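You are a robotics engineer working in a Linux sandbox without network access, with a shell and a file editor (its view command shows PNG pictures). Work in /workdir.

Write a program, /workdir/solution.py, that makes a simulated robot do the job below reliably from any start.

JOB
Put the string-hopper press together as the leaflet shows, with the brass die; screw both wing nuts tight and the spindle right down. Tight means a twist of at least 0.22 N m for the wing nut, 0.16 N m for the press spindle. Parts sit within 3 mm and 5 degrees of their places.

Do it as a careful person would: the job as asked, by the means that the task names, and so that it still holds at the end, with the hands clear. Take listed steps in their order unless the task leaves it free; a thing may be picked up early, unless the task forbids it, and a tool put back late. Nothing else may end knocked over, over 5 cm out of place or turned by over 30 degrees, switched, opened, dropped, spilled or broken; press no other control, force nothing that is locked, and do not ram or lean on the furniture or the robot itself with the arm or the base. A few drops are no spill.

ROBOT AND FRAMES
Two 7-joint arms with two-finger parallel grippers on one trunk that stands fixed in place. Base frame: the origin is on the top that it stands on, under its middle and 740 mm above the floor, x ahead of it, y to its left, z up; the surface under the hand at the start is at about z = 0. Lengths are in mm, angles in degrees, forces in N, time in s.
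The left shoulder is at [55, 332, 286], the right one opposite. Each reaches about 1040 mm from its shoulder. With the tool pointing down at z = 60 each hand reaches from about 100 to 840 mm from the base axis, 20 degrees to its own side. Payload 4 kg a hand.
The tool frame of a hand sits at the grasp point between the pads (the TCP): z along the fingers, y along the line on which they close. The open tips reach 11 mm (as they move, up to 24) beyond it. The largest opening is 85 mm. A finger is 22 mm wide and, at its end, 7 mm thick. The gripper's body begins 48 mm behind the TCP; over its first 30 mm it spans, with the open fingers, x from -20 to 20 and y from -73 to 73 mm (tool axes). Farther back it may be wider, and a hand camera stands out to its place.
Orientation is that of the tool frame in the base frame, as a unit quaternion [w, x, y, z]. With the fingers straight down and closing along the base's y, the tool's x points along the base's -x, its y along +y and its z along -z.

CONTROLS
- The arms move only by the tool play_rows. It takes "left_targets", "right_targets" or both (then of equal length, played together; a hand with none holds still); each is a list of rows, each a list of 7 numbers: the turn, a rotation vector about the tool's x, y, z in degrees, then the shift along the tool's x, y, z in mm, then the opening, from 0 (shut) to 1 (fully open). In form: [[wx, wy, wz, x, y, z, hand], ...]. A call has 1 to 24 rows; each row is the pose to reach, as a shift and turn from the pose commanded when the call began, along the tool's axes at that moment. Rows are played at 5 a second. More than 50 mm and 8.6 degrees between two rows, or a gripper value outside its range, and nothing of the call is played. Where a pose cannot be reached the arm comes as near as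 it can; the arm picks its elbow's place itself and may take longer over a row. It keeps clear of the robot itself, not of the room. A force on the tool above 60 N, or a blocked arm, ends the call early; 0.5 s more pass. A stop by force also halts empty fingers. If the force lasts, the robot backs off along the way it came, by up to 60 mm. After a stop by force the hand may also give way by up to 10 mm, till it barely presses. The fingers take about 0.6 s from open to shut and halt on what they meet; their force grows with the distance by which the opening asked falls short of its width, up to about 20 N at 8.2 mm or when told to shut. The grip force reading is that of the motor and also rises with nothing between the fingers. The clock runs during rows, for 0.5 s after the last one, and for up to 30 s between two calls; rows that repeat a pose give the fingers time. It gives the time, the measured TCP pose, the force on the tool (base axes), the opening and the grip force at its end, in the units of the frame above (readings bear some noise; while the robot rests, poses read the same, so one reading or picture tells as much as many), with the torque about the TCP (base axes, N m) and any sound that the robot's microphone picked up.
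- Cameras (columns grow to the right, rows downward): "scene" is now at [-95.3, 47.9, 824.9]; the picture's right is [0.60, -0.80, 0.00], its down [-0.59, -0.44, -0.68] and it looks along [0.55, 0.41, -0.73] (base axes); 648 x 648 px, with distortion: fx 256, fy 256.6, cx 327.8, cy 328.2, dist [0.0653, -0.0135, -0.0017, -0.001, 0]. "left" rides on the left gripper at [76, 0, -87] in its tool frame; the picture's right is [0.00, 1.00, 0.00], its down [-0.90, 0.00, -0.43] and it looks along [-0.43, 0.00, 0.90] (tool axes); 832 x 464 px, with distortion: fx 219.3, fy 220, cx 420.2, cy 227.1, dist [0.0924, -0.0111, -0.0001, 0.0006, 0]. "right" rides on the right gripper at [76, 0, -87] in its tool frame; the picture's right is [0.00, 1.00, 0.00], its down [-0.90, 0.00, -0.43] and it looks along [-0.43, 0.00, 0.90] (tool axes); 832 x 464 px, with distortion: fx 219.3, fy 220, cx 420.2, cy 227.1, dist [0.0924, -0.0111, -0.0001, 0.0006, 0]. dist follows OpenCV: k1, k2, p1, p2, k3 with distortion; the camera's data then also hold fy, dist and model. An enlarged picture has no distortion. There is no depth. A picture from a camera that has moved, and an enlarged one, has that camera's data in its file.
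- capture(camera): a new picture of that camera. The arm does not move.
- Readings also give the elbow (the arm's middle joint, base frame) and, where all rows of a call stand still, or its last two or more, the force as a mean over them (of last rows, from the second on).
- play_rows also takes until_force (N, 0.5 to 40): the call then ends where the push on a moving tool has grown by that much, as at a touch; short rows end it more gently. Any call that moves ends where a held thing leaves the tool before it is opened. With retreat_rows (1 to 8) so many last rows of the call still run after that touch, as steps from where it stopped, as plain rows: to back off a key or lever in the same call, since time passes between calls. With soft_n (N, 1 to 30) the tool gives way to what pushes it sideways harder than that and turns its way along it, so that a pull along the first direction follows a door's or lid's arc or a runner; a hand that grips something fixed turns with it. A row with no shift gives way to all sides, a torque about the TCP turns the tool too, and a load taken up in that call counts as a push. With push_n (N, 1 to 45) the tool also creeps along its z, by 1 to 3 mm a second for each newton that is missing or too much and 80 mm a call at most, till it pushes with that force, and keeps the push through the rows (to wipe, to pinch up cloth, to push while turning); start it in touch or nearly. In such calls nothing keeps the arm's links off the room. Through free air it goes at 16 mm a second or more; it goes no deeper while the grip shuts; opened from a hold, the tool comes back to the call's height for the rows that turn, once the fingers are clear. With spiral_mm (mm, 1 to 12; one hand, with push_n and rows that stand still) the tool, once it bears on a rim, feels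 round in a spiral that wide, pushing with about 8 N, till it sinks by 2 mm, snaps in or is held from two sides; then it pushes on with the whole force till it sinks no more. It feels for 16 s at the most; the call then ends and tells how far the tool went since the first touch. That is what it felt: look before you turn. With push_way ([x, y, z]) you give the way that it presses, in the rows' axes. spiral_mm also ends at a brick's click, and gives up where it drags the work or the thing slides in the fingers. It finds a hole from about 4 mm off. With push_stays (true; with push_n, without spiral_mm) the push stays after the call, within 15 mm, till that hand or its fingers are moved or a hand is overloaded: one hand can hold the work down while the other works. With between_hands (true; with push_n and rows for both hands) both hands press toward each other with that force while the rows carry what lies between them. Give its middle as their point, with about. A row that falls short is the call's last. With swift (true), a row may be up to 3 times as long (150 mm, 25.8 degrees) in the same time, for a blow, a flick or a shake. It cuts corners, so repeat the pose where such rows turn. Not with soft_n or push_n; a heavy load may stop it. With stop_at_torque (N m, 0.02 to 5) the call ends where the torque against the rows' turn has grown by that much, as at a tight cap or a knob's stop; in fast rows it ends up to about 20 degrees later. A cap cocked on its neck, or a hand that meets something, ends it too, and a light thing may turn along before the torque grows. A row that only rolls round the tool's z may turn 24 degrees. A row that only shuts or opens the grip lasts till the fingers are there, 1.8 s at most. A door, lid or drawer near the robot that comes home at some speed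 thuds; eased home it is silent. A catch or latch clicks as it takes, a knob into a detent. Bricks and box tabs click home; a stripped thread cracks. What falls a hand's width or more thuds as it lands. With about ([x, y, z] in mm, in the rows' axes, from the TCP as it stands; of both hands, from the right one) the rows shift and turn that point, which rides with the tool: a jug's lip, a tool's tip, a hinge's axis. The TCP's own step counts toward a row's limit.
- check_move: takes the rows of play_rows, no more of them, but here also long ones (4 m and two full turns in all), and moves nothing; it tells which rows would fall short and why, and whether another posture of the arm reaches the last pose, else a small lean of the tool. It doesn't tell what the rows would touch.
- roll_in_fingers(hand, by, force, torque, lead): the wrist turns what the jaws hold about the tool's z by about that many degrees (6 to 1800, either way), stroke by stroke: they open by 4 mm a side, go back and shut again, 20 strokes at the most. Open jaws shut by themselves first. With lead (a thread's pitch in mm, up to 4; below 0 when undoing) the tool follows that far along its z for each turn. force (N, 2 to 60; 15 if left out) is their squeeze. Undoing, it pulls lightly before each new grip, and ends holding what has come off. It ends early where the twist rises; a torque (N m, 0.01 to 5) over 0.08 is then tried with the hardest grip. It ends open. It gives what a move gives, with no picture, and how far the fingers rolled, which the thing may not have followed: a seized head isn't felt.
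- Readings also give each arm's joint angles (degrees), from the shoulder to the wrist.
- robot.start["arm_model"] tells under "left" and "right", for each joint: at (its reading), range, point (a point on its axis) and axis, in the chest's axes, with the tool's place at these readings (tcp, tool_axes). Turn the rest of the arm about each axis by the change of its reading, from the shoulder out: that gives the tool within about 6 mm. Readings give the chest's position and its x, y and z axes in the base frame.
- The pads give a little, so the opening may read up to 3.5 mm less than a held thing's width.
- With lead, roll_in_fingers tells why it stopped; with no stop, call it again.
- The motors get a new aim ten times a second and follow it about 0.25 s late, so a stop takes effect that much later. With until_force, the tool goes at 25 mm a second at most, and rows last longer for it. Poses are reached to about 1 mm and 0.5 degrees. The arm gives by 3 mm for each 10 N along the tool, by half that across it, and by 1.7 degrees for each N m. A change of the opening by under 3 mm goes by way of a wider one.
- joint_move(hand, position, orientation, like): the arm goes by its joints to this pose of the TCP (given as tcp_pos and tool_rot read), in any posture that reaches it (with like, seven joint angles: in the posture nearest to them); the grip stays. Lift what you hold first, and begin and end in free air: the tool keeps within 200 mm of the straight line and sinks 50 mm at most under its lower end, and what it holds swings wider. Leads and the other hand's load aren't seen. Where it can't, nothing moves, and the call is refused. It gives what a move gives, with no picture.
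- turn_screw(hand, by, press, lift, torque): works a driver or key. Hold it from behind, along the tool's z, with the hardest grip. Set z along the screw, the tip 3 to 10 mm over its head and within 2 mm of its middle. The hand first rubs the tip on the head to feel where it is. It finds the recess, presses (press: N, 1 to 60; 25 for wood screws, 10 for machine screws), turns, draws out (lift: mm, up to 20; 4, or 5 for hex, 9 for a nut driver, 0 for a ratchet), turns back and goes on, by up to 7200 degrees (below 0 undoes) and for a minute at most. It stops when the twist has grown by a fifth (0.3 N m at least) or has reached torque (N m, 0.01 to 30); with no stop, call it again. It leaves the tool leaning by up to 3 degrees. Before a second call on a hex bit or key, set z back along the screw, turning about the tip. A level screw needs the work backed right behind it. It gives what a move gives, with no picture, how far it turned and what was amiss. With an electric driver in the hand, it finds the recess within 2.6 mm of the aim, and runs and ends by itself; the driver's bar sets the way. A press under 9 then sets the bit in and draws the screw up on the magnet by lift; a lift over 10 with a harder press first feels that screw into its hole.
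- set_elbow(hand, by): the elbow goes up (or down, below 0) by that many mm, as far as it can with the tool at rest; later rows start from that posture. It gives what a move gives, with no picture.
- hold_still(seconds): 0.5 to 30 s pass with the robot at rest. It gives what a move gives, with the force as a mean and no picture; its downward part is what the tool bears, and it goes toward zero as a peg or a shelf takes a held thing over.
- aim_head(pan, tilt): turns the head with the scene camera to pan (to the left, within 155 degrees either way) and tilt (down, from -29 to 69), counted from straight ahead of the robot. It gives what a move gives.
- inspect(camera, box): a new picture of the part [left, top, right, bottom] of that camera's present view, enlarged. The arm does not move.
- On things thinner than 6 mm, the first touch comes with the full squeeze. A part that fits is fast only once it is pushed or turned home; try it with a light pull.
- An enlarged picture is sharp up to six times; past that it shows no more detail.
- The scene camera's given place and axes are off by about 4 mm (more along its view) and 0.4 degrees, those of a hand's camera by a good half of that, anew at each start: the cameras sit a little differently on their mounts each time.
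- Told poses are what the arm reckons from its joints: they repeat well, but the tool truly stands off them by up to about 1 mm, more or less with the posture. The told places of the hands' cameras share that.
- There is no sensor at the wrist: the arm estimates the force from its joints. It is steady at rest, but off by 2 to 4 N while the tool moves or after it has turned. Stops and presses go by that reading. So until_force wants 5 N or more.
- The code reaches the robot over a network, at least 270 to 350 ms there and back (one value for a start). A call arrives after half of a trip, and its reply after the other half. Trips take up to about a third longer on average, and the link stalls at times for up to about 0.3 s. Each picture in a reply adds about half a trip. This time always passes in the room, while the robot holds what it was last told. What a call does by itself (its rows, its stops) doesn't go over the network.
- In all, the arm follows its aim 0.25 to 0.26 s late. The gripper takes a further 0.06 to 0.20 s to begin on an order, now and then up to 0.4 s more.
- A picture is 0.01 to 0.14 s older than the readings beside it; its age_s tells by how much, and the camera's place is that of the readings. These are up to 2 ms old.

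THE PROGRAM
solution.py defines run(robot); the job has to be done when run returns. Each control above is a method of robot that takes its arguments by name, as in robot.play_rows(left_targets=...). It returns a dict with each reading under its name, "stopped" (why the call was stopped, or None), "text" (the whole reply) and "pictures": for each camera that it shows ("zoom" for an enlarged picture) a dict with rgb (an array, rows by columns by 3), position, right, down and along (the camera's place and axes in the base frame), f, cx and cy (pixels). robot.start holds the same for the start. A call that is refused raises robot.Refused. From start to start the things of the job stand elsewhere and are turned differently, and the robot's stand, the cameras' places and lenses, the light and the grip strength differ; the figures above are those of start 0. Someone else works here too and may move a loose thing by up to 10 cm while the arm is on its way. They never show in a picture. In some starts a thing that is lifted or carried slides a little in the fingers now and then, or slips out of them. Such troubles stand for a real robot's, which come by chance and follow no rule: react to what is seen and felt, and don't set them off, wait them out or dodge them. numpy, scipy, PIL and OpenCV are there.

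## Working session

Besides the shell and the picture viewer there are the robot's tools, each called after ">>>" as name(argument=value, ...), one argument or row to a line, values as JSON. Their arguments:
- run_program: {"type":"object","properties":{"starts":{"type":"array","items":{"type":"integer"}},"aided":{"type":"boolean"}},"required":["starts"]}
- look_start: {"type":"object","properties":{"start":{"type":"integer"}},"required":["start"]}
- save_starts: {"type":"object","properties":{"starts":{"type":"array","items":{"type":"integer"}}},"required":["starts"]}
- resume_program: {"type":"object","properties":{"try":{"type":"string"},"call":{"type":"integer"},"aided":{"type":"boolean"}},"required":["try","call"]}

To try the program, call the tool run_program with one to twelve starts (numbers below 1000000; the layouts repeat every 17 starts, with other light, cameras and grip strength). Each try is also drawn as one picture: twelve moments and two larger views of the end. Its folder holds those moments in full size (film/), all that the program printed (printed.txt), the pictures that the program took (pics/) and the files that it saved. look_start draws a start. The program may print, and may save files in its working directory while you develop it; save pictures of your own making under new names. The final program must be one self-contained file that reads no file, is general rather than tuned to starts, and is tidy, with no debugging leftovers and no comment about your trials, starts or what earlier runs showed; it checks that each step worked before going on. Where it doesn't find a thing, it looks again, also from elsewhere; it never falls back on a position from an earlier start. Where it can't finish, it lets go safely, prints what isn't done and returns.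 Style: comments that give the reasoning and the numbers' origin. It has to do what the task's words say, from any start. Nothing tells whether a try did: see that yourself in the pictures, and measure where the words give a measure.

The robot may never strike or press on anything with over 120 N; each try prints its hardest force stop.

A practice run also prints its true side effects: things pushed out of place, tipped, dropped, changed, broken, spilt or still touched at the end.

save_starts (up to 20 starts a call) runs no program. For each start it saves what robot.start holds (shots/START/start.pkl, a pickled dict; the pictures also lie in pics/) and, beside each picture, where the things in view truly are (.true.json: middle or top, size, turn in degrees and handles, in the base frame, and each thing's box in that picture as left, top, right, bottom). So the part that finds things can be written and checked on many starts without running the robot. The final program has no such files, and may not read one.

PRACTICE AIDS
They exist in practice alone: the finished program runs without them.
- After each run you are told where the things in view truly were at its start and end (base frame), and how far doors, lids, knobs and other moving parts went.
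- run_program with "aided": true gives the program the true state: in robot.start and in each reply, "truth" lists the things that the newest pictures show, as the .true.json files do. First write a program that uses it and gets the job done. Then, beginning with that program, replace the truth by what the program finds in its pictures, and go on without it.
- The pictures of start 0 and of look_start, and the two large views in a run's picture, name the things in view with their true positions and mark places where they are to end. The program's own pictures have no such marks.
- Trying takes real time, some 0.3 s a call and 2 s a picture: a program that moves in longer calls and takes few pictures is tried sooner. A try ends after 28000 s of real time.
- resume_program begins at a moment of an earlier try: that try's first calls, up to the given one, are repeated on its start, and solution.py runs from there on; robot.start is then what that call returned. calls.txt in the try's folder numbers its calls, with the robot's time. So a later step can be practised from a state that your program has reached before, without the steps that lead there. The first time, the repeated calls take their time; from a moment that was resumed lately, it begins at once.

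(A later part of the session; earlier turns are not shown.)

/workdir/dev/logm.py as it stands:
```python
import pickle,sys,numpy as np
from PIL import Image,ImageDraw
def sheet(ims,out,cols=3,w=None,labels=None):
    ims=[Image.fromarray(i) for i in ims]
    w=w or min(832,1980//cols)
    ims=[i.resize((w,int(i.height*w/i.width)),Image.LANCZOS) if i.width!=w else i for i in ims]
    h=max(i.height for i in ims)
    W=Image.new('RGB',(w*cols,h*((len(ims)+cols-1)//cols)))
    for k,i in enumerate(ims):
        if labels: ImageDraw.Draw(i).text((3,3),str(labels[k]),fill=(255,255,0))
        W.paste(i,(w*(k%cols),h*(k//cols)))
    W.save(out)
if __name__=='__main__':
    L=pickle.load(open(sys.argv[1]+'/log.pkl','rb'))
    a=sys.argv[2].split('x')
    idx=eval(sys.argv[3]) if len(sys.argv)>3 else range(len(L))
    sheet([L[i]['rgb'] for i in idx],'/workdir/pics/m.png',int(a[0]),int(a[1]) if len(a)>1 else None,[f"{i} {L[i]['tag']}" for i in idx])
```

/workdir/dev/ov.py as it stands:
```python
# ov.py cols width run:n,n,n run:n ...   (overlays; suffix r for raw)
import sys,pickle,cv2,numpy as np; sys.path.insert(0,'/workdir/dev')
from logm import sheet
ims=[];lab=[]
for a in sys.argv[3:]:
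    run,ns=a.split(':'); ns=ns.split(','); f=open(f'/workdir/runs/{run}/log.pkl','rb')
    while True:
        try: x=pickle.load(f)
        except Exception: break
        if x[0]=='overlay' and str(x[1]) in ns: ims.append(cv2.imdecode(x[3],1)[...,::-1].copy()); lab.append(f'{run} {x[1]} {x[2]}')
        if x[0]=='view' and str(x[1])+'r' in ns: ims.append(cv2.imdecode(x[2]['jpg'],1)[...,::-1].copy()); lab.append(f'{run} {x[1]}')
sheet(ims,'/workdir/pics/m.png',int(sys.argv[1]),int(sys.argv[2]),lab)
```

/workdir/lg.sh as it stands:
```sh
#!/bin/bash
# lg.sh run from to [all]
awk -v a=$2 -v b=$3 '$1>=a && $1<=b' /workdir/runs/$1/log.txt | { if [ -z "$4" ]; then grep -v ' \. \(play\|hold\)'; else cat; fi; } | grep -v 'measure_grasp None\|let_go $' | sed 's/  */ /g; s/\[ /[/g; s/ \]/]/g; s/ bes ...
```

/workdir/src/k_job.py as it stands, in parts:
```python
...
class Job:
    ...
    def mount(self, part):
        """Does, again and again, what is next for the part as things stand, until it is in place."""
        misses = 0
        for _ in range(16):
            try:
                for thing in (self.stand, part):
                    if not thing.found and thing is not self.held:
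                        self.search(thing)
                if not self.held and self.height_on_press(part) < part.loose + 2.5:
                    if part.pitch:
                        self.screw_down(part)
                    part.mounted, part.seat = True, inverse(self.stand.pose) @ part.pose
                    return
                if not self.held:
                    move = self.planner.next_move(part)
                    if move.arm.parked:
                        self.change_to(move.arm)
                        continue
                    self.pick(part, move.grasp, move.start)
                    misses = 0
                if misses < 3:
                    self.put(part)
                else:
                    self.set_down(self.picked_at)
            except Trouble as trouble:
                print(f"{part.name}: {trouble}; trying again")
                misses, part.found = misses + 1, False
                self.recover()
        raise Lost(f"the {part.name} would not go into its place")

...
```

```bash
cd /workdir; for s in 4 6 12; do echo == $s; grep 'mount spin\|change_to\|screw_down sp.*checkp\|PRINT' runs/028_start$s/log.txt | sed 's/  */ /g; s/; trying again//' | cut -c1-80 | grep -v 'wing nut' | head -19 | tr '\n' ';'; echo; done
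```

```text
== 4
 75 114.2 PRINT brass die: stopped in row 20 (right hand): the held thing left t; 82 119.5 change_to left; 150 231.1 PRINT piston: stopped in row 12 (left hand): the held thing left the ; 180 256.2 PRINT piston: the arm finds no way there; 190 263.4 PRINT piston: the arm finds no way there; 200 270.4 PRINT piston: the arm finds no way there; 232 305.3 PRINT piston: the arm finds no way there; 242 312.3 PRINT piston: the arm finds no way there; 355 495.6 change_to left; 446 758.5 change_to left; 500 853.7 change_to left; 591 1105.7 change_to left; 623 1172.0 mount spindle checkpoint 623; 650 1220.5 screw_down spindle checkpoint 650; 650 1220.5 change_to left; 658 1237.2 PRINT spindle: it does not stand on its thread; 662 1245.4 screw_down spindle checkpoint 662; 662 1245.4 change_to left; 749 1479.4 PRINT spindle: it does not get tight;
== 6
 110 165.3 PRINT piston: it is not where it was; 214 320.7 change_to left; 246 412.1 change_to left; 287 525.1 change_to left; 337 623.1 change_to left; 357 674.5 change_to left; 378 729.4 change_to left; 399 784.3 change_to left; 420 839.3 change_to left; 441 894.0 change_to left; 466 953.5 mount spindle checkpoint 466; 575 1148.0 PRINT spindle: it is not where it was; 596 1189.9 PRINT spindle: it is not where it was; 683 1345.9 PRINT spindle: it is not where it was; 704 1384.2 PRINT spindle: it is not where it was; 725 1422.0 PRINT spindle: it is not where it was; 746 1459.1 PRINT spindle: it is not where it was; 767 1499.5 PRINT spindle: it is not where it was; 800 1555.2 PRINT spindle: it is not where it was;
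== 12
 70 108.9 PRINT brass die: the fingers did not close on it; 222 333.7 change_to left; 335 592.6 change_to left; 399 777.5 mount spindle checkpoint 399; 399 777.5 change_to right; 432 839.5 screw_down spindle checkpoint 432; 432 839.5 change_to left; 437 854.7 PRINT spindle: the arm fell short of its pose; 505 932.5 PRINT spindle: the arm finds no way there; 573 1019.9 PRINT spindle: the arm finds no way there; 641 1113.5 PRINT spindle: the arm finds no way there; 709 1207.4 PRINT spindle: the arm finds no way there; 777 1299.1 PRINT spindle: the arm finds no way there; 845 1384.3 PRINT spindle: the arm finds no way there; 913 1476.7 PRINT spindle: the arm finds no way there; 981 1566.8 PRINT spindle: the arm finds no way there;1049 1657.1 PRINT spindle: the arm finds no way there;1117 1747.1 PRINT spindle: the arm finds no way there;1185 1837.4 PRINT spindle: the arm finds no way there;
```

```bash
cd /workdir; ./lg.sh 028_start12 399 446 1 | grep -v 'recognise\|measure_' | cut -c1-260; ./lg.sh 028_start12 500 506 | cut -c1-330
```

```text
 399 777.5 mount spindle checkpoint 399
 399 777.5 next_move -> right w13.4 c0.0 [337.8 211.5 30.2] h151.5 l159.3 => [390.2 499.4 208.4] h-136.7 l105.0 True
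 399 777.5 change_to right
 401 784.8 . play [451.1 458.5 359.6] F [0. -0.2 -2.5] T [-0.08 -0.01 -0.13] w 54.4 q [-57 22 -58 80 18 88 -17]
 402 789.2 . play [105.2 583.8 421.7] F [-1.2 0.3 3.] T [-0.17 -0.12 -0.09] w 85.3 q [-113 -8 -26 92 -4 95 6]
 403 790.6 . hold [105.6 584.1 421.7] F [-1.3 -0.1 3.3] T [-0.13 -0.05 0.01] w 85.3 q [-113 -8 -27 92 -3 95 6]
 404 794.2 . play [425.9 -95.9 397.4] F [-0.3 2.3 1.6] T [-0.12 -0.41 -0.03] w 85.3 q [28 17 -6 70 2 94 -2]
 405 797.8 . play [281.9 216.6 359.4] F [-0.3 2. -0.3] T [-0.01 -0.24 0.12] w 85.3 q [64 44 -14 33 10 104 -4]
 406 799.1 . hold [282.1 216.5 359.4] F [-0.5 2. 0.] T [-0.06 -0.3 0.05] w 85.3 q [64 43 -14 33 10 104 -4]
 407 799.1 pads [-2.7 -2.2 0.4] [0.1 -0.1 -0.1] 0.84
 409 799.1 next_move -> right w13.4 c0.0 [337.8 211.5 30.2] h151.5 l159.3 => [390.2 499.4 208.4] h-136.7 l105.0 True
 409 799.1 pick spindle w13.4 [337.8 211.5 30.2] h151.5 l159.3
 411 805.9 . play [370. 194.7 124.8] F [-1.4 0.7 0.3] T [0.02 -0.45 0.] w 85.3 q [32 60 -43 60 17 71 88]
 412 807.2 . hold [370. 194.7 124.5] F [-1.4 0.8 0.4] T [0.02 -0.46 0.01] w 85.3 q [32 60 -43 60 17 71 88]
 414 810.2 . play [349.4 205.8 71.4] F [-0.6 1.1 0.1] T [0.1 -0.29 0.11] w 27.4 q [34 63 -42 63 18 64 86]
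 415 811.5 . hold [349.5 205.8 71.9] F [-0.6 0.7 0.3] T [0.12 -0.36 0.09] w 27.4 q [34 63 -42 63 18 64 86]
 417 815.8 . play [335.6 214.3 29.9] F [0.8 0.5 1.3] T [-0.12 0. 0.] w 27.4 q [36 66 -40 64 18 60 85]
 418 817.1 . play [335.6 214.3 29.9] F [0.4 0.3 1.7] T [-0.13 -0.02 -0.03] w 13.7 q [36 66 -40 64 18 60 85]
 418 817.1 put spindle checkpoint 418
 418 817.1 put spindle
 419 817.1 next_move -> right w13.4 c0.0 [335.6 214.3 29.9] h150.8 l159.2 => [390.2 499.6 208.5] h-135.3 l105.3 True
 419 817.1 insert spindle
 421 822.5 . play [476.6 236. 221.4] F [-0.3 -1.7 -1.2] T [0.06 0.15 0.1] w 13.7 q [56 52 -24 53 50 74 91]
 422 826.5 . play [389.9 499.3 246.2] F [-1.5 -2.3 -2.1] T [0.08 0.1 -0.05] w 13.7 q [79 61 -2 61 108 38 59]
 423 827.8 . hold [390.1 499.1 245.8] F [-0.4 -1.9 -2.3] T [0.1 0.15 0.03] w 13.7 q [79 61 -2 60 108 38 59]
 426 830.7 . play [391.1 500.6 225.5] F [-1.2 -2.6 -1.3] T [0.07 0.28 0.09] w 13.7 q [79 63 -2 61 111 39 55]
 427 832.1 . play [391. 500.6 225.6] F [-1. -2.6 -1.2] T [0.02 0.23 0.07] w 13.7 q [79 63 -2 61 111 39 55]
 428 834.3 . play [390.3 500.3 209.3] F [0.9 1.3 -1.4] T [0.02 -0.05 -0.09] w 13.7 q [79 64 -1 61 113 39 52]
 429 835.6 . play [389.9 500.6 209.7] F [0.2 1.5 -0.4] T [-0.04 0.04 -0.21] w 27.4 q [79 64 -1 61 113 39 52]
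 430 838.2 . play [358.2 470.2 221.5] F [0.6 0.1 -1.] T [0.1 -0.06 0.03] w 27.4 q [67 64 -33 70 129 59 59]
 430 838.2 search spindle
 431 839.5 . hold [358.2 470.6 220.7] F [0.4 0. -0.9] T [0.1 -0.1 0.1] w 27.4 q [67 64 -33 70 129 59 59]
 432 839.5 screw_down spindle checkpoint 432
 432 839.5 screw_down spindle
 432 839.5 change_to left
 434 845.5 . play [451.4 252.4 222.6] F [0.9 1.5 1.3] T [-0.05 0.06 -0.12] w 27.4 q [57 62 -51 56 90 93 3]
 435 849.4 . play [267.3 223. 362.] F [1.4 3.3 0.] T [-0.39 -0.14 -0.02] w 27.4 q [55 53 -74 32 56 113 -18]
 436 851.3 . play [265.6 220.8 403.] F [2. 3.1 0.2] T [-0.36 0.09 0.08] w 85.3 q [65 49 -34 16 28 118 -5] right hand out of reach, approached as far as the arm can: row 2 (row 2: joint 6 at its end (1 is at the shoul
 437 854.7 . play [321.1 -71.4 348.4] F [1.1 4.4 1.7] T [-0.53 -0.01 -0.02] w 85.3 q [18 10 -32 90 5 82 -17]
 437 854.7 PRINT spindle: the arm fell short of its pose; trying again
 437 854.7 recover 
 438 856.0 . hold [321.3 -70.9 348.2] F [1.8 4.3 1.4] T [-0.55 0.08 -0.04] w 85.3 q [18 10 -32 90 6 82 -17]
 439 857.5 . play [321.4 -71. 378.5] F [0.5 4.2 1.2] T [-0.49 -0.09 0.05] w 85.3 q [18 9 -32 85 5 87 -16]
 439 857.5 search spindle
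 440 858.8 . hold [321.4 -71.1 378.4] F [0.4 4.2 1.7] T [-0.5 -0.09 0.08] w 85.3 q [18 9 -32 85 5 87 -16]
 500 932.5 recognise -> spindle False [299.6 317.4 -0.6] h135.0 l5.1 m0.31 s1.00 p17 n20 | true [403. 511. 199.] y133.0 t0 err [-107.3 -194.7 -154.8]
 501 932.5 recognise -> spindle False [87.8 279.8 12.] h131.8 l81.1 m0.28 s1.00 p12 n20 | true [403. 511. 199.] y133.0 t0 err [-280.8 -203. -180.1]
 502 932.5 recognise -> spindle False [349.2 310.6 1.8] h45.2 l5.4 m0.32 s1.00 p20 n20 | true [403. 511. 199.] y133.0 t0 err [-57. -197.6 -152.4]
 503 932.5 refused right hand would fall short: row 7, 8 (row 7: the arm would meet the other arm; short by 31.0 mm and 3.0 degrees; no clear posture reaches the last pose from here; it does with the tool turned by [3.0, 30.0, 0.0
 504 932.5 refused right hand would fall short: row 7, 8 (row 7: the arm would meet the other arm; short by 31.0 mm and 3.0 degrees; no clear posture reaches the last pose from here; it does with the tool turned by [3.0, 30.0, 0.0
 505 932.5 refused right hand would fall short: row 7, 8 (row 7: the arm would meet the other arm; short by 31.0 mm and 3.0 degrees; no clear posture reaches the last pose from here; it does with the tool turned by [3.0, 30.0, 0.0
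 505 932.5 PRINT spindle: the arm finds no way there; trying again
 505 932.5 recover 
```

```bash
cd /workdir; ./lg.sh 028_start12 432 499 | grep 'recognise' | awk '{print $1,$6,$7,$8,$9,$10,$11,$12,$13,$14}' | head -12; ./lg.sh 028_start4 745 900 1 | grep -v 'recognise\|measure_\|change_to' | cut -c1-250 | awk '/blocked/{c++} c<5' | head -42
```

```text
432 True [403.5 511.6 153.6] h132.1 l0.2 m0.58 s0.64 p91
441 False [403.5 511.6 153.6] h132.1 l0.2 m0.00 s0.00 p0
443 False [175. 276.1 -0.9] h135.7 l1.6 m0.19 s1.00 p-22
444 False [258.7 26.6 -1.9] h37.7 l27.1 m0.36 s1.00 p42
445 False [350.1 323. 4.] h-46.6 l53.4 m0.32 s0.85 p25
446 False [142.5 263.2 4.8] h47.2 l34.7 m0.30 s1.00 p16
447 False [257. 25.7 -0.1] h38.0 l27.7 m0.36 s1.00 p38
452 False [403.5 511.6 153.6] h132.1 l0.2 m0.00 s0.00 p0
454 False [307.1 350. 0.4] h45.1 l3.3 m0.32 s1.00 p20
455 False [309.2 347.3 -0.5] h45.1 l1.4 m0.30 s1.00 p16
456 False [160.4 323.6 0.4] h134.3 l6.2 m0.30 s1.00 p17
457 False [87.5 283.1 6.6] h131.6 l75.1 m0.24 s1.00 p-3
 745 1464.4 . play [236. -216.2 246.] F [2.3 -0.7 2.1] T [0.13 0.52 0.02] w 53.6 q [49 50 -58 60 40 88 68]
 746 1469.4 . play [235.7 -215. 246.1] F [-4. 1.8 -2.2] T [-0.51 -0.61 0.09] w 53.6 q [63 40 -20 61 13 80 -96]
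 747 1470.8 . play [236. -215.9 245.8] F [-3.1 -0.1 -3.1] T [-0.74 -0.43 -0.09] w 18.0 q [63 41 -20 61 13 80 -96]
 748 1478.0 . play [236. -215.9 245.1] F [5.8 -3.3 4.9] T [0.88 0.92 0.1] w 18.0 q [49 50 -58 60 40 88 60] stopped in row 23 (left hand): the torque grew by the amount asked; the commanded pose is now the measured one
 748 1478.0 stroke -> (np.float64(178.0651361688215),) 173 True
 749 1479.4 . play [236.1 -215.9 245.1] F [5.9 -3.4 4.8] T [0.85 0.94 0.1] w 53.6 q [49 50 -58 60 40 88 60]
 749 1479.4 PRINT spindle: it does not get tight; trying again
 749 1479.4 recover 
 750 1480.7 . hold [236. -215.9 245.1] F [5.8 -3.7 4.8] T [0.89 0.95 0.09] w 53.6 q [49 50 -58 60 40 88 60]
 751 1482.2 . play [235.7 -216.2 275.4] F [5.5 -3.8 3.2] T [0.93 0.81 0.19] w 53.6 q [50 48 -58 56 39 92 62]
 751 1482.2 search spindle
 752 1483.5 . hold [235.6 -216.1 274.9] F [5.4 -4.4 3.4] T [1.02 0.8 0.15] w 53.6 q [50 48 -58 56 39 92 62]
 755 1483.5 next_move -> left w18 c0.0 [239.2 -215.1 241.] h-157.3 l178.2 => [236. -216. 277.7] h-60.2 l180.0 True
 755 1483.5 pick spindle w18 [239.2 -215.1 241.] h-157.3 l178.2
 757 1490.5 . play [241.8 -217.5 341.3] F [6.3 -3.3 4.4] T [0.69 0.82 0.1] w 53.6 q [55 48 -56 39 39 106 69]
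 758 1491.9 . hold [241.6 -217.6 340.8] F [6.5 -3.3 5.1] T [0.73 0.83 0.2] w 53.6 q [56 48 -56 39 39 106 69]
 760 1497.4 . play [235.3 -216.8 287.] F [5.4 -4. 4.3] T [0.98 0.76 0.25] w 31.7 q [52 49 -57 53 40 96 64]
 761 1498.8 . hold [235.3 -216.8 287.2] F [5.8 -4. 4.4] T [0.96 0.86 0.25] w 31.7 q [52 49 -57 53 40 96 64]
 763 1505.4 . play [237. -216. 240.8] F [-1.1 -0.4 1.2] T [0.06 -0.23 0.09] w 31.7 q [51 51 -56 58 41 91 61]
 764 1506.6 . play [236.9 -216.1 241.1] F [-0.9 -0.5 1.4] T [-0.03 -0.21 0.03] w 18.0 q [51 51 -56 58 41 91 61]
 764 1506.6 put spindle checkpoint 764
 764 1506.6 put spindle
 765 1506.6 next_move -> left w18 c0.0 [236.9 -216.1 241.1] h-157.5 l177.3 => [236.3 -216. 277.4] h-120.3 l179.7 True
 765 1506.6 insert spindle
 767 1510.1 . play [238.6 -216.6 244.7] F [1.2 5.1 -6.7] T [-0.44 -0.44 -0.18] w 17.6 q [54 54 -52 47 36 99 39] stops so far: 1 stopped in row 9 (left hand): the arm was blocked; the commanded pose is now the measured one
 767 1510.1 PRINT spindle: stopped in row 9 (left hand): the arm was blocked; the commanded pose is now the measured one; trying again
 767 1510.1 recover 
 768 1511.4 . hold [238.6 -216.6 244.7] F [0.8 4.5 -7.1] T [-0.43 -0.38 -0.1] w 17.6 q [54 54 -52 47 36 99 39] stops so far: 1
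 769 1512.6 . play [237.7 -216.7 244.9] F [0.4 0.6 -23.4] T [-0.37 -0.42 -0.17] w 17.6 q [55 55 -52 46 36 100 40] stops so far: 1
 769 1512.6 put spindle checkpoint 769
 769 1512.6 put spindle
 770 1512.6 next_move -> left w18 c0.0 [236.9 -216.1 241.1] h-157.5 l177.3 => [236.3 -216. 277.4] h-120.3 l179.7 True
 770 1512.6 insert spindle
 772 1515.2 . play [240.6 -218.6 245.8] F [1.6 4.9 -6.2] T [-0.81 -0.57 -0.26] w 17.6 q [60 60 -48 31 34 112 45] stops so far: 2 stopped in row 5 (left hand): the arm was blocked; the commanded pose is now the measured one
 772 1515.2 PRINT spindle: stopped in row 5 (left hand): the arm was blocked; the commanded pose is now the measured one; trying again
 772 1515.2 recover 
 773 1516.5 . hold [240.6 -218.6 245.8] F [2.5 5.4 -6.1] T [-0.84 -0.52 -0.24] w 17.6 q [60 60 -48 31 34 112 45] stops so far: 2
 774 1517.8 . play [238.9 -219. 246.4] F [1.6 1.7 -18.3] T [-0.71 -0.45 -0.24] w 17.6 q [61 61 -48 29 34 113 45] stops so far: 2
 774 1517.8 put spindle checkpoint 774
 774 1517.8 put spindle
 775 1517.8 next_move -> left w18 c0.0 [236.9 -216.1 241.1] h-157.5 l177.3 => [236.3 -216. 277.4] h-120.3 l179.7 True
 775 1517.8 insert spindle
```

```bash
cd /workdir; for s in 3 4 5 8 9 11 6; do echo == $s; grep 'recognise -> spindle' runs/028_start$s/log.txt | grep 'true \[.* \(18\|19\|20\)[0-9]\.\]' | grep -v 's0.00' | sed 's/  */ /g; s/\[ /[/g' | awk '/True/ || c++<1' | sed 's/recognise -> spindle//; s/ best .* m0/ m0/' | head -7 | cut -c1-150; done
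```

```text
== 3
 649 1312.4  True [371.2 538.7 154. ] h-167.6 l0.2 m0.53 s0.64 p77 n25 | true [372. 538. 199.] y-167.0 t0 err [-0.7 0.6 0. ]
 656 1324.5  True [371.4 538. 153.2] h-167.2 l0.5 m0.75 s0.78 p155 n61 | true [372. 538. 199.] y-167.0 t0 err [-0.2 0.1 -0.8]
 740 1560.2  True [371.9 538.1 145.4] h-147.7 l0.1 m0.62 s1.00 p102 n61 | true [372. 538. 191.] y32.0 t0 err [-0.1 0.1 -0.6]
 747 1574.0  True [371.8 538.5 144.9] h-148.0 l0.3 m0.68 s0.88 p152 n61 | true [372. 538. 191.] y32.0 t0 err [-0. 0.3 -1.1]
 780 1658.9  True [372.1 538.6 142.9] h-167.0 l0.4 m0.73 s1.00 p139 n61 | true [372. 538. 188.] y-167.0 t0 err [-0. 0.3 -0.1]
== 4
 650 1220.5  True [237.5 -217.5 151.9] h84.1 l0.8 m0.58 s0.85 p124 n61 | true [236. -216. 199.] y84.0 t0 err [2.1 -1.4 -2.1]
 658 1237.2  True [238. -218.8 150.2] h83.2 l1.7 m0.59 s0.79 p106 n61 | true [236. -216. 199.] y84.0 t0 err [1.5 -1.6 -3.8]
 662 1245.4  True [235.8 -215. 152.9] h-95.7 l0.7 m0.69 s0.88 p147 n61 | true [236. -216. 199.] y84.0 t0 err [-0.2 0.5 -1.1]
 669 1255.9  True [236. -215.1 153.5] h84.5 l0.7 m0.62 s0.76 p113 n61 | true [236. -216. 199.] y84.0 t0 err [-0.3 0.5 -0.5]
 753 1483.5  True [237.3 -212.7 140.9] h-157.3 l1.8 m0.65 s0.97 p106 n61 | true [236. -216. 191.] y-157.0 t0 err [2.2 2.2 -5.1]
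 759 1491.9  True [237.8 -213.5 141.5] h-157.4 l1.6 m0.69 s0.97 p126 n61 | true [236. -216. 191.] y-157.0 t0 err [1.2 1.4 -4.5]
 762 1498.8  True [238.9 -211.6 141.3] h-157.4 l2.8 m0.70 s0.98 p125 n61 | true [236. -216. 191.] y-157.0 t0 err [1.9 2.4 -4.7]
== 5
 554 1075.8  True [378.4 604.8 153.8] h-141.6 l1.6 m0.54 s0.54 p69 n25 | true [378. 601. 199.] y-163.0 t0 err [-0.2 2.7 -0.3]
 561 1086.4  True [378.6 601. 153.4] h-163.0 l0.4 m0.74 s0.77 p151 n61 | true [378. 601. 199.] y-163.0 t0 err [0.5 0.3 -0.6]
 645 1306.7  True [378. 603.7 148.6] h-76.4 l0.8 m0.75 s1.00 p138 n61 | true [378. 602. 191.] y104.0 t0 err [-0.2 2.3 2.6]
 652 1320.2  True [379.4 600.8 146.9] h-76.2 l0.6 m0.76 s0.90 p156 n61 | true [378. 602. 191.] y104.0 t0 err [1. -0.9 0.9]
 685 1408.2  True [378.5 600.9 142.2] h-163.0 l0.6 m0.79 s1.00 p150 n61 | true [378. 602. 188.] y-163.0 t0 err [0.4 -0.7 -0.8]
== 8
 601 1169.1  True [369.7 592.7 154.7] h60.2 l1.1 m0.60 s0.61 p95 n25 | true [368. 594. 199.] y62.0 t0 err [0.9 -1.1 0.7]
 609 1184.7  True [365.5 592.8 150.5] h62.3 l0.8 m0.65 s0.79 p127 n61 | true [368. 594. 199.] y62.0 t0 err [-2.1 -0.7 -3.5]
 670 1375.3  True [369.3 594.1 143.5] h61.1 l1.2 m0.71 s1.00 p125 n61 | true [368. 594. 188.] y62.0 t0 err [0.3 -0.1 0.5]
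== 9
 438 882.8  True [196.3 -398.5 153.7] h176.6 l0.2 m0.58 s0.54 p78 n25 | true [196. -399. 199.] y174.0 t0 err [0.4 0.5 -0.3]
 445 893.1  True [196.5 -399.7 152.9] h174.3 l0.4 m0.60 s0.79 p113 n61 | true [196. -399. 199.] y174.0 t0 err [0.3 -0.4 -1.1]
 506 1089.6  True [196.6 -399.7 144.5] h173.8 l1.6 m0.73 s1.00 p135 n61 | true [196. -400. 188.] y174.0 t0 err [1.8 0.5 1.5]
== 11
 528 1025.8  True [396.7 496. 153.8] h92.2 l0.1 m0.60 s0.63 p100 n25 | true [396. 496. 199.] y92.0 t0 err [0.8 -0. -0.2]
 536 1042.9  True [396.9 496.2 153. ] h91.5 l0.2 m0.66 s0.90 p126 n61 | true [396. 496. 199.] y92.0 t0 err [0.8 0.1 -1. ]
 573 1165.2  True [395.6 496.4 147. ] h116.7 l0.4 m0.63 s1.00 p104 n61 | true [396. 496. 192.] y117.0 t0 err [-0.1 0.5 0. ]
 581 1181.4  True [397.6 495.5 146.6] h116.7 l0.5 m0.74 s1.00 p141 n61 | true [396. 496. 192.] y117.0 t0 err [1.2 -0.3 -0.4]
 610 1262.8  True [396.6 499.7 144.7] h91.2 l1.6 m0.75 s1.00 p140 n61 | true [396. 496. 188.] y92.0 t0 err [0.4 2.5 1.7]
 614 1270.9  True [396.8 498.3 143.4] h91.3 l1.0 m0.75 s1.00 p143 n61 | true [396. 496. 188.] y92.0 t0 err [0.4 1.6 0.4]
 621 1286.0  True [397.7 495.8 142.4] h91.6 l0.5 m0.65 s0.93 p127 n61 | true [396. 496. 188.] y92.0 t0 err [1.3 -0.1 -0.6]
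== 6
 851 1646.4  True [389.3 553.2 154.4] h167.4 l0.2 m0.53 s0.63 p77 n25 | true [389. 552. 199.] y-13.0 t0 err [0.3 1. 0.4]
 862 1666.6  False [173.5 276.9 -0.1] h135.9 l0.0 m0.19 s1.00 p-21 n20 | true [389. 552. 199.] y-13.0 t0 err [-215.6 -275.1 -154.1]
```

```bash
cd /workdir; ./lg.sh 028_start11 630 634 | cut -c1-200;  python3 dev/ov.py 2 760 028_start4:753,658 028_start11:610,634
```

```text
 632 1308.1 measure_stand -> [397.2 496.7 -1.6] h59.1 l0.2 m0.62 s0.58 p505 n2 | true [397. 496. 97.] y59.0 t0 err [-0.1 0.5 -1.6]
 634 1310.3 recognise -> spindle True [396.6 499. 144.4] h91.1 l1.4 m0.74 s1.00 p134 n61 | true [396. 496. 188.] y92.0 t0 err [0.5 1.9 1.4]
 634 1310.3 PRINT Stopped: the spindle is stuck before it is down
 634 1310.3 finish 
```

View /workdir/pics/m.png

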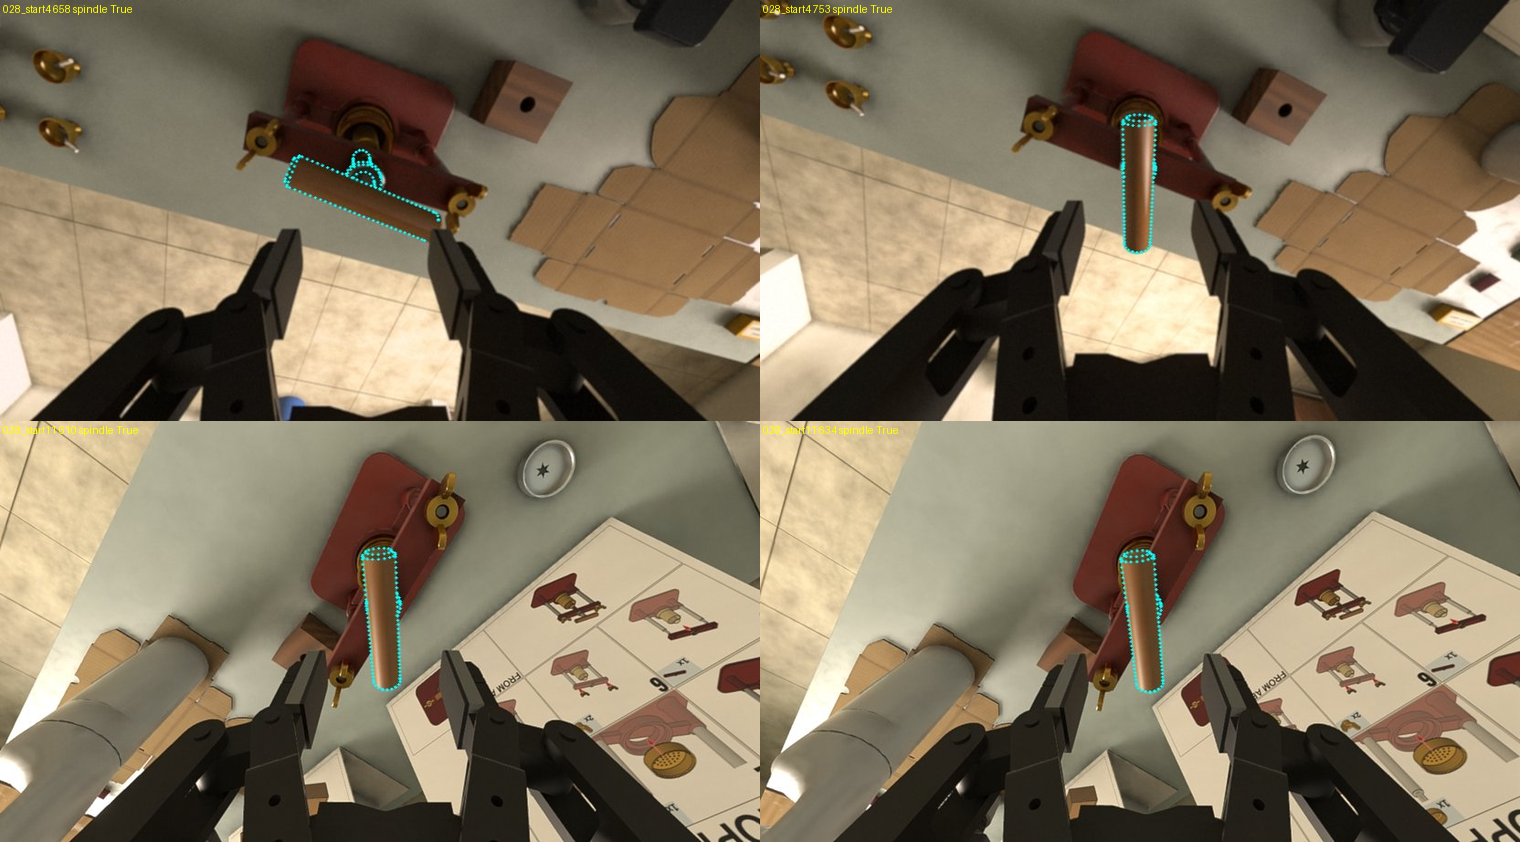

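```bash
cd /workdir; ./lg.sh 028_start6 466 862 | grep 'next_move\|PRINT\|True.*true\|measure_grasp ->' | sed 's/recognise -> spindle//; s/; trying again//; s/\.\([] ]\)/\1/g; s/ n[0-9]* |//' | cut -c1-150 | head -64
```

```text
 466 953.5 recognise -> wing nut True [340.1 498.8 186.4] h-91.6 l1.0 m0.67 s0.97 p82 true [340 498 197] y-91.0 t0 err [0.1 0.6 1.7]
 468 953.5 next_move -> left w18 c3 [205.6 445.6 26.9] h-39.6 l134.4 => [381.9 516.8 259.3] h2.4 l90.0 True
 472 964.8  True [169.7 365.4 15.6] h135.1 l95.8 m0.57 s1.00 p150 true [201 398 13] y135.0 t96 err [0.4 -0.9 -2]
 475 969.1  True [169.5 366.2 16.8] h135.1 l96.4 m0.51 s1.00 p125 true [201 398 13] y135.0 t96 err [0.3 -0.7 -2.4]
 479 974.9 next_move -> left w18 c3 [207.3 446.5 25.9] h-38.3 l133.1 => [356.6 566.4 260.2] h-102.5 l90.1 True
 484 989.2 measure_grasp -> moved [-0.6 -1.4 0.5] [-1.1 0 0] [389.1 551.1 214.7] h123.6 l1.6 m0.59 s0.84 p127 true [387 550 260] y124.0 t1 err [1 0.4 
 569 1138.2  True [384.6 569.2 155.4] h123.9 l16.0 m0.61 s0.63 p65 true [379 552 223] y119.0 t15 err [2.8 5.1 -24.3]
 571 1138.2 next_move -> left w18 c0.0 [378.4 542.3 251.7] h-56.1 l164.0 => [389.5 551.9 278.8] h47.2 l180.0 True
 575 1148.0 PRINT spindle: it is not where it was
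 590 1179.5  True [384.9 567.6 159.7] h124.3 l16.5 m0.46 s1.00 p61 true [379 552 223] y119.0 t15 err [1.3 1.8 -20]
 592 1179.5 next_move -> left w18 c0.0 [377.9 540.1 255.7] h-55.7 l163.5 => [389.5 551.9 278.8] h47.2 l180.0 True
 596 1189.9 PRINT spindle: it is not where it was
 677 1336.0  True [384 569 157.9] h124.1 l15.8 m0.62 s0.63 p66 true [379 552 223] y119.0 t15 err [2.1 5 -21.8]
 679 1336.0 next_move -> left w18 c0.0 [377.6 542.4 254.3] h-55.9 l164.2 => [389.5 551.9 278.8] h47.2 l180.0 True
 683 1345.9 PRINT spindle: it is not where it was
 698 1374.1  True [384.4 567.4 161.4] h124.3 l16.1 m0.47 s1.00 p63 true [379 552 223] y119.0 t15 err [0.3 4 -16.2]
 700 1374.1 next_move -> left w18 c0.0 [377.5 540.6 257.7] h-55.7 l163.9 => [389.5 551.9 278.8] h47.2 l180.0 True
 704 1384.2 PRINT spindle: it is not where it was
 719 1412.7  True [384.3 567.1 160.7] h124.0 l15.5 m0.43 s1.00 p53 true [379 552 223] y119.0 t15 err [-0.1 4 -16.5]
 721 1412.7 next_move -> left w18 c0.0 [376.7 541.5 257.2] h-56.0 l164.5 => [389.5 551.9 278.8] h47.2 l180.0 True
 725 1422.0 PRINT spindle: it is not where it was
 740 1449.0  True [382.1 565.2 159.3] h124.1 l13.8 m0.47 s1.00 p63 true [379 552 223] y119.0 t15 err [1.7 2 -22]
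 742 1449.0 next_move -> left w18 c0.0 [378.1 541.7 256.6] h-55.9 l166.2 => [389.5 551.9 278.8] h47.2 l180.0 True
 746 1459.1 PRINT spindle: it is not where it was
 761 1489.1  True [382.2 564.9 160.3] h124.4 l13.4 m0.47 s1.00 p64 true [379 552 223] y119.0 t15 err [1.3 2.6 -19]
 763 1489.1 next_move -> left w18 c0.0 [377.9 542.1 257.7] h-55.6 l166.6 => [389.5 551.9 278.8] h47.2 l180.0 True
 767 1499.5 PRINT spindle: it is not where it was
 771 1507.5  True [379.9 554.1 163.7] h120.8 l6.5 m0.48 s1.00 p67 true [379 552 223] y119.0 t15 err [1.1 -2 -12.9]
 773 1507.5 next_move -> left w18 c0.0 [374.6 544 263.2] h-59.2 l173.5 => [389.5 551.9 278.8] h47.2 l180.0 True
 777 1515.8  True [380.5 552.6 164.3] h120.7 l7.2 m0.45 s1.00 p59 true [379 552 223] y119.0 t15 err [-0.5 -4.6 -14]
 780 1522.8  True [380.4 552.4 166.6] h120.1 l7.3 m0.46 s1.00 p57 true [379 552 223] y119.0 t15 err [-0.4 -5.5 -9.6]
 783 1530.9 next_move -> left w18 c0.0 [375.8 540.3 265.5] h-60.0 l172.7 => [389.9 552 278.4] h2.1 l179.9 True
 787 1536.4 measure_grasp -> moved [12.5 -1 4.4] [-0.4 -8.1 2.7] [376.4 552.5 219.9] h-175.2 l8.0 m0.35 s0.62 p16 true [384 557 271] y-178.0 t14 err [
 794 1546.0  True [376.5 550.9 156.7] h49.0 l19.7 m0.51 s0.89 p68 true [160 510 13] y-169.0 t96 err [232.8 41.6 189.9]
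 796 1546.0 next_move -> left w18 c0.0 [409.3 551.4 253.5] h45.4 l166.5 => [387.1 549.9 280.5] h47.2 l165.0 True
 800 1555.2  True [371.5 549.5 159] h51.0 l28.6 m0.46 s0.97 p62 true [160 510 13] y-169.0 t96 err [233.5 43 187.5]
 800 1555.2 PRINT spindle: it is not where it was
 817 1583.0  True [151.2 553.4 14.7] h10.8 l95.1 m0.51 s1.00 p122 true [160 510 13] y-169.0 t96 err [-1 -0.9 -3.9]
 817 1583.0 next_move -> right w13.4 c0.0 [158.2 516.8 24.7] h100.7 l144.9 => [385.7 538.7 214.5] h-102.8 l120.0 True
 827 1604.4 next_move -> right w13.4 c0.0 [158.2 516.8 24.7] h100.7 l144.9 => [385.7 538.7 214.5] h-102.8 l120.0 True
 831 1613.5  True [151.6 553.8 16.5] h10.7 l95.6 m0.57 s1.00 p147 true [160 510 13] y-169.0 t96 err [-0.1 -0.2 -0.8]
 834 1617.9  True [151.6 553.9 16.7] h10.7 l95.5 m0.51 s0.63 p76 true [160 510 13] y-169.0 t96 err [-0.1 -0.1 -0.6]
 837 1623.3 next_move -> right w13.4 c0.0 [159.5 517.2 26.8] h100.3 l144.3 => [384.8 538.5 214.7] h-103.2 l120.2 True
 842 1634.0 measure_grasp -> moved [0.7 0.4 0.2] [1.1 0.1 -0.1] [387 552.2 214.8] h167.0 l1.4 m0.56 s0.24 p34 true [387 552 260] y-12.0 t1 err [0 1.3 
 851 1646.4  True [389.3 553.2 154.4] h167.4 l0.2 m0.53 s0.63 p77 true [389 552 199] y-13.0 t0 err [0.3 1 0.4]
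 856 1662.4 PRINT spindle: the arm fell short of its pose
```

```bash
cd /workdir; ./lg.sh 028_start6 477 494 1 | cut -c1-200; ./lg.sh 028_start3 510 650 | grep 'next_move\|PRINT\|True.*true\|measure_grasp ->' | sed 's/recognise -> spindle//; s/; trying again//; s/\.\([] ]\)/\1/g; s/ n[0-9]* |//' | cut -c1-170 | head -40;  python3 dev/ov.py 3 600 028_start6:484,492r,493r,575r,590r 028_start3:0
```

```text
 477 974.9 . play [207.3 446.5 25.9] F [-0.4 1.8 3.2] T [-0.16 0.01 0.4] w 18.0 q [-133 83 -67 134 50 47 70]
 477 974.9 put spindle checkpoint 477
 477 974.9 put spindle
 478 974.9 refused left hand would fall short: row 8, 9, 10, 11, 12, 13, 14, 15, 16, 17, 18 (row 8: the arm would meet the robot's body; short by 17.0 mm and 8.0 degrees; another posture of the arm re
 479 974.9 next_move -> left w18 c3 [207.3 446.5 25.9] h-38.3 l133.1 => [356.6 566.4 260.2] h-102.5 l90.1 True
 479 974.9 insert spindle
 481 982.1 . play [293.3 479. 282.3] F [-2.3 -0.3 1.9] T [-0.01 0.35 0.31] w 18.0 q [-141 45 -78 128 -25 53 -6]
 482 987.8 . play [355.4 565.5 296.3] F [-9.2 -0.9 1.1] T [0.39 0.13 0.46] w 18.0 q [-123 50 -45 133 -71 60 -106]
 483 989.2 . hold [355.5 565.5 296.2] F [-9.5 -0.7 1.3] T [0.36 0.18 0.53] w 18.0 q [-123 50 -45 133 -71 60 -105]
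 484 989.2 measure_grasp -> moved [-0.6 -1.4 0.5] [-1.1 0. 0.] [389.1 551.1 214.7] h123.6 l1.6 m0.59 s0.84 p127 n2 | true [387. 550. 260.] y124.0 t1 err [1. 0.4 -0.3]
 485 989.2 measure_stand -> [388.9 551.2 -0.4] h47.2 l0.3 m0.58 s0.38 p369 n2 | true [388. 551. 97.] y-133.0 t0 err [1.2 0.6 -0.4]
 486 992.3 . play [357.2 567.5 275.8] F [-9.3 -1.1 2.7] T [0.24 0.28 0.74] w 18.0 q [-121 54 -43 133 -71 58 -103]
 487 994.5 . play [357.4 567.6 261.2] F [1. 0.9 -1.4] T [0.3 -0.09 -0.15] w 18.0 q [-121 56 -42 132 -70 57 -102]
 488 996.0 . play [357.5 567.5 260.9] F [-0.2 0.5 -1.8] T [0.2 0.06 -0.14] w 32.0 q [-121 56 -42 132 -70 57 -102]
 489 997.5 . play [312.8 577.8 261.8] F [0.3 -0.6 -1.7] T [0.32 -0.24 -0.01] w 32.0 q [-127 54 -39 130 -61 62 -107]
 489 997.5 search spindle
 490 998.9 . hold [313.1 577.5 261.8] F [0.3 -0.2 -2.] T [0.19 -0.2 -0.1] w 32.0 q [-127 54 -39 130 -61 62 -107]
 491 998.9 recognise -> spindle False [396.9 553.6 158.7] h128.3 l10.4 m0.34 s0.68 p30 n27 | true [379. 552. 223.] y119.0 t15 err [9.8 0.9 -20.]
 493 998.9 recognise -> spindle False [785.8 653.5 1.5] h-28.8 l67.1 m0.28 s0.24 p2 n18 | true [379. 552. 223.] y119.0 t15 err [388.9 64.1 -204.]
 494 998.9 recognise -> spindle False [610.3 574.6 0.] h-176.5 l0.0 m0.33 s0.15 p5 n18 | true [379. 552. 223.] y119.0 t15 err [231.3 22.6 -178.]
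 513 1082.4 recognise -> wing nut True [314.4 495.7 185.8] h-82.6 l0.9 m0.69 s0.97 p86 true [314 495 197] y-83.0 t0 err [0.6 0.6 1.2]
 515 1082.4 next_move -> left w18 c0.0 [153 436.9 71.6] h140.2 l132.7 => [371.6 538.2 278] h36.3 l180.0 True
 519 1093.0 PRINT spindle: it is not where it was
 527 1098.8  True [286.1 282.8 16.9] h44.6 l96.3 m0.45 s0.88 p83 true [317 251 13] y44.0 t96 err [0.6 -0.2 -1.2]
 529 1098.8 next_move -> left w13.4 c0.0 [309.1 259.4 29.6] h134.7 l158.7 => [377.6 523 209.1] h-68.7 l105.0 True
 533 1115.9  True [285.2 283.5 16.3] h44.3 l95.8 m0.54 s0.90 p125 true [317 251 13] y44.0 t96 err [-0.5 0.4 -1.2]
 536 1120.5  True [285.2 283.1 15.6] h44.6 l95.7 m0.49 s0.64 p72 true [317 251 13] y44.0 t96 err [-0.3 0.2 -1.8]
 539 1126.4 next_move -> left w13.4 c0.0 [308.1 259.8 29] h134.6 l159.3 => [377.7 522.9 209] h-68.8 l105.0 True
 544 1138.0 measure_grasp -> moved [0 1 1.2] [2 0.1 -0] [374.3 533.7 212.4] h-158.6 l3.6 m0.57 s0.27 p39 true [374 536 257] y-165.0 t4 err [-0.5 0.4 0.3]
 549 1145.7 PRINT spindle: it met something on its way in
 552 1148.4 next_move -> left w13.4 c0.0 [306.8 261 29.2] h134.5 l161.3 => [361.8 551.6 208.4] h125.6 l103.0 True
 557 1158.7 measure_grasp -> moved [-0.7 -0 0.1] [0.1 0.4 0.1] [374.4 535.7 215.3] h36.5 l3.9 m0.51 s0.30 p37 true [369 542 259] y24.0 t2 err [6.6 -9.1 1.2]
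 560 1163.5 PRINT spindle: it met something on its way in
 563 1166.2 next_move -> left w13.4 c0.0 [307.1 261.4 29.3] h134.0 l161.4 => [363.1 551 208.2] h123.8 l103.0 True
 567 1170.3 measure_grasp -> moved [0 -0.1 0.1] [0.1 0.3 -0] [370.1 543.6 215.1] h36.2 l8.8 m0.45 s0.29 p28 true [371 541 258] y25.0 t2 err [3.1 -3 1.5]
 572 1178.1 PRINT spindle: it met something on its way in
 594 1219.2  True [282.4 283.8 15.9] h44.6 l95.1 m0.53 s1.00 p137 true [314 252 13] y44.0 t96 err [-0.2 -0.1 -1.1]
 596 1219.2 next_move -> left w13.4 c0.0 [305.2 260.8 29.4] h134.4 l159.9 => [378.7 522.2 210] h-68.7 l105.0 True
 601 1230.9  True [282.7 284.1 16.8] h44.5 l96.1 m0.60 s1.00 p165 true [314 252 13] y44.0 t96 err [0 0.1 -1]
 604 1235.6 PRINT spindle: it is not where it was
 624 1263.3  True [339.7 296.1 17] h44.5 l95.6 m0.55 s1.00 p140 true [371 264 13] y44.0 t96 err [0.1 0.2 -0.4]
 626 1263.3 next_move -> left w13.4 c0.0 [362.5 272.9 30.2] h134.5 l159.4 => [378.7 522.2 210] h-68.7 l105.0 True
 631 1281.0  True [339.6 296.2 16.6] h44.5 l95.3 m0.63 s1.00 p176 true [371 264 13] y44.0 t96 err [0.1 0.3 -0.5]
 634 1285.7  True [339.7 296 16.3] h44.6 l95.2 m0.52 s0.64 p82 true [371 264 13] y44.0 t96 err [0.1 0.1 -0.8]
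 637 1291.5 next_move -> left w13.4 c0.0 [362.2 272.6 29.9] h134.9 l160.0 => [379.1 522.2 209.9] h-67.7 l104.8 True
 642 1302.6 measure_grasp -> moved [-0.3 1.3 0.2] [2.2 0.1 -0.1] [375.4 535.9 215] h-158.9 l3.2 m0.61 s0.27 p44 true [375 538 260] y-162.0 t3 err [-0.5 0.3 -0.1]
 649 1312.4  True [371.2 538.7 154] h-167.6 l0.2 m0.53 s0.64 p77 true [372 538 199] y-167.0 t0 err [-0.7 0.6 0]
```

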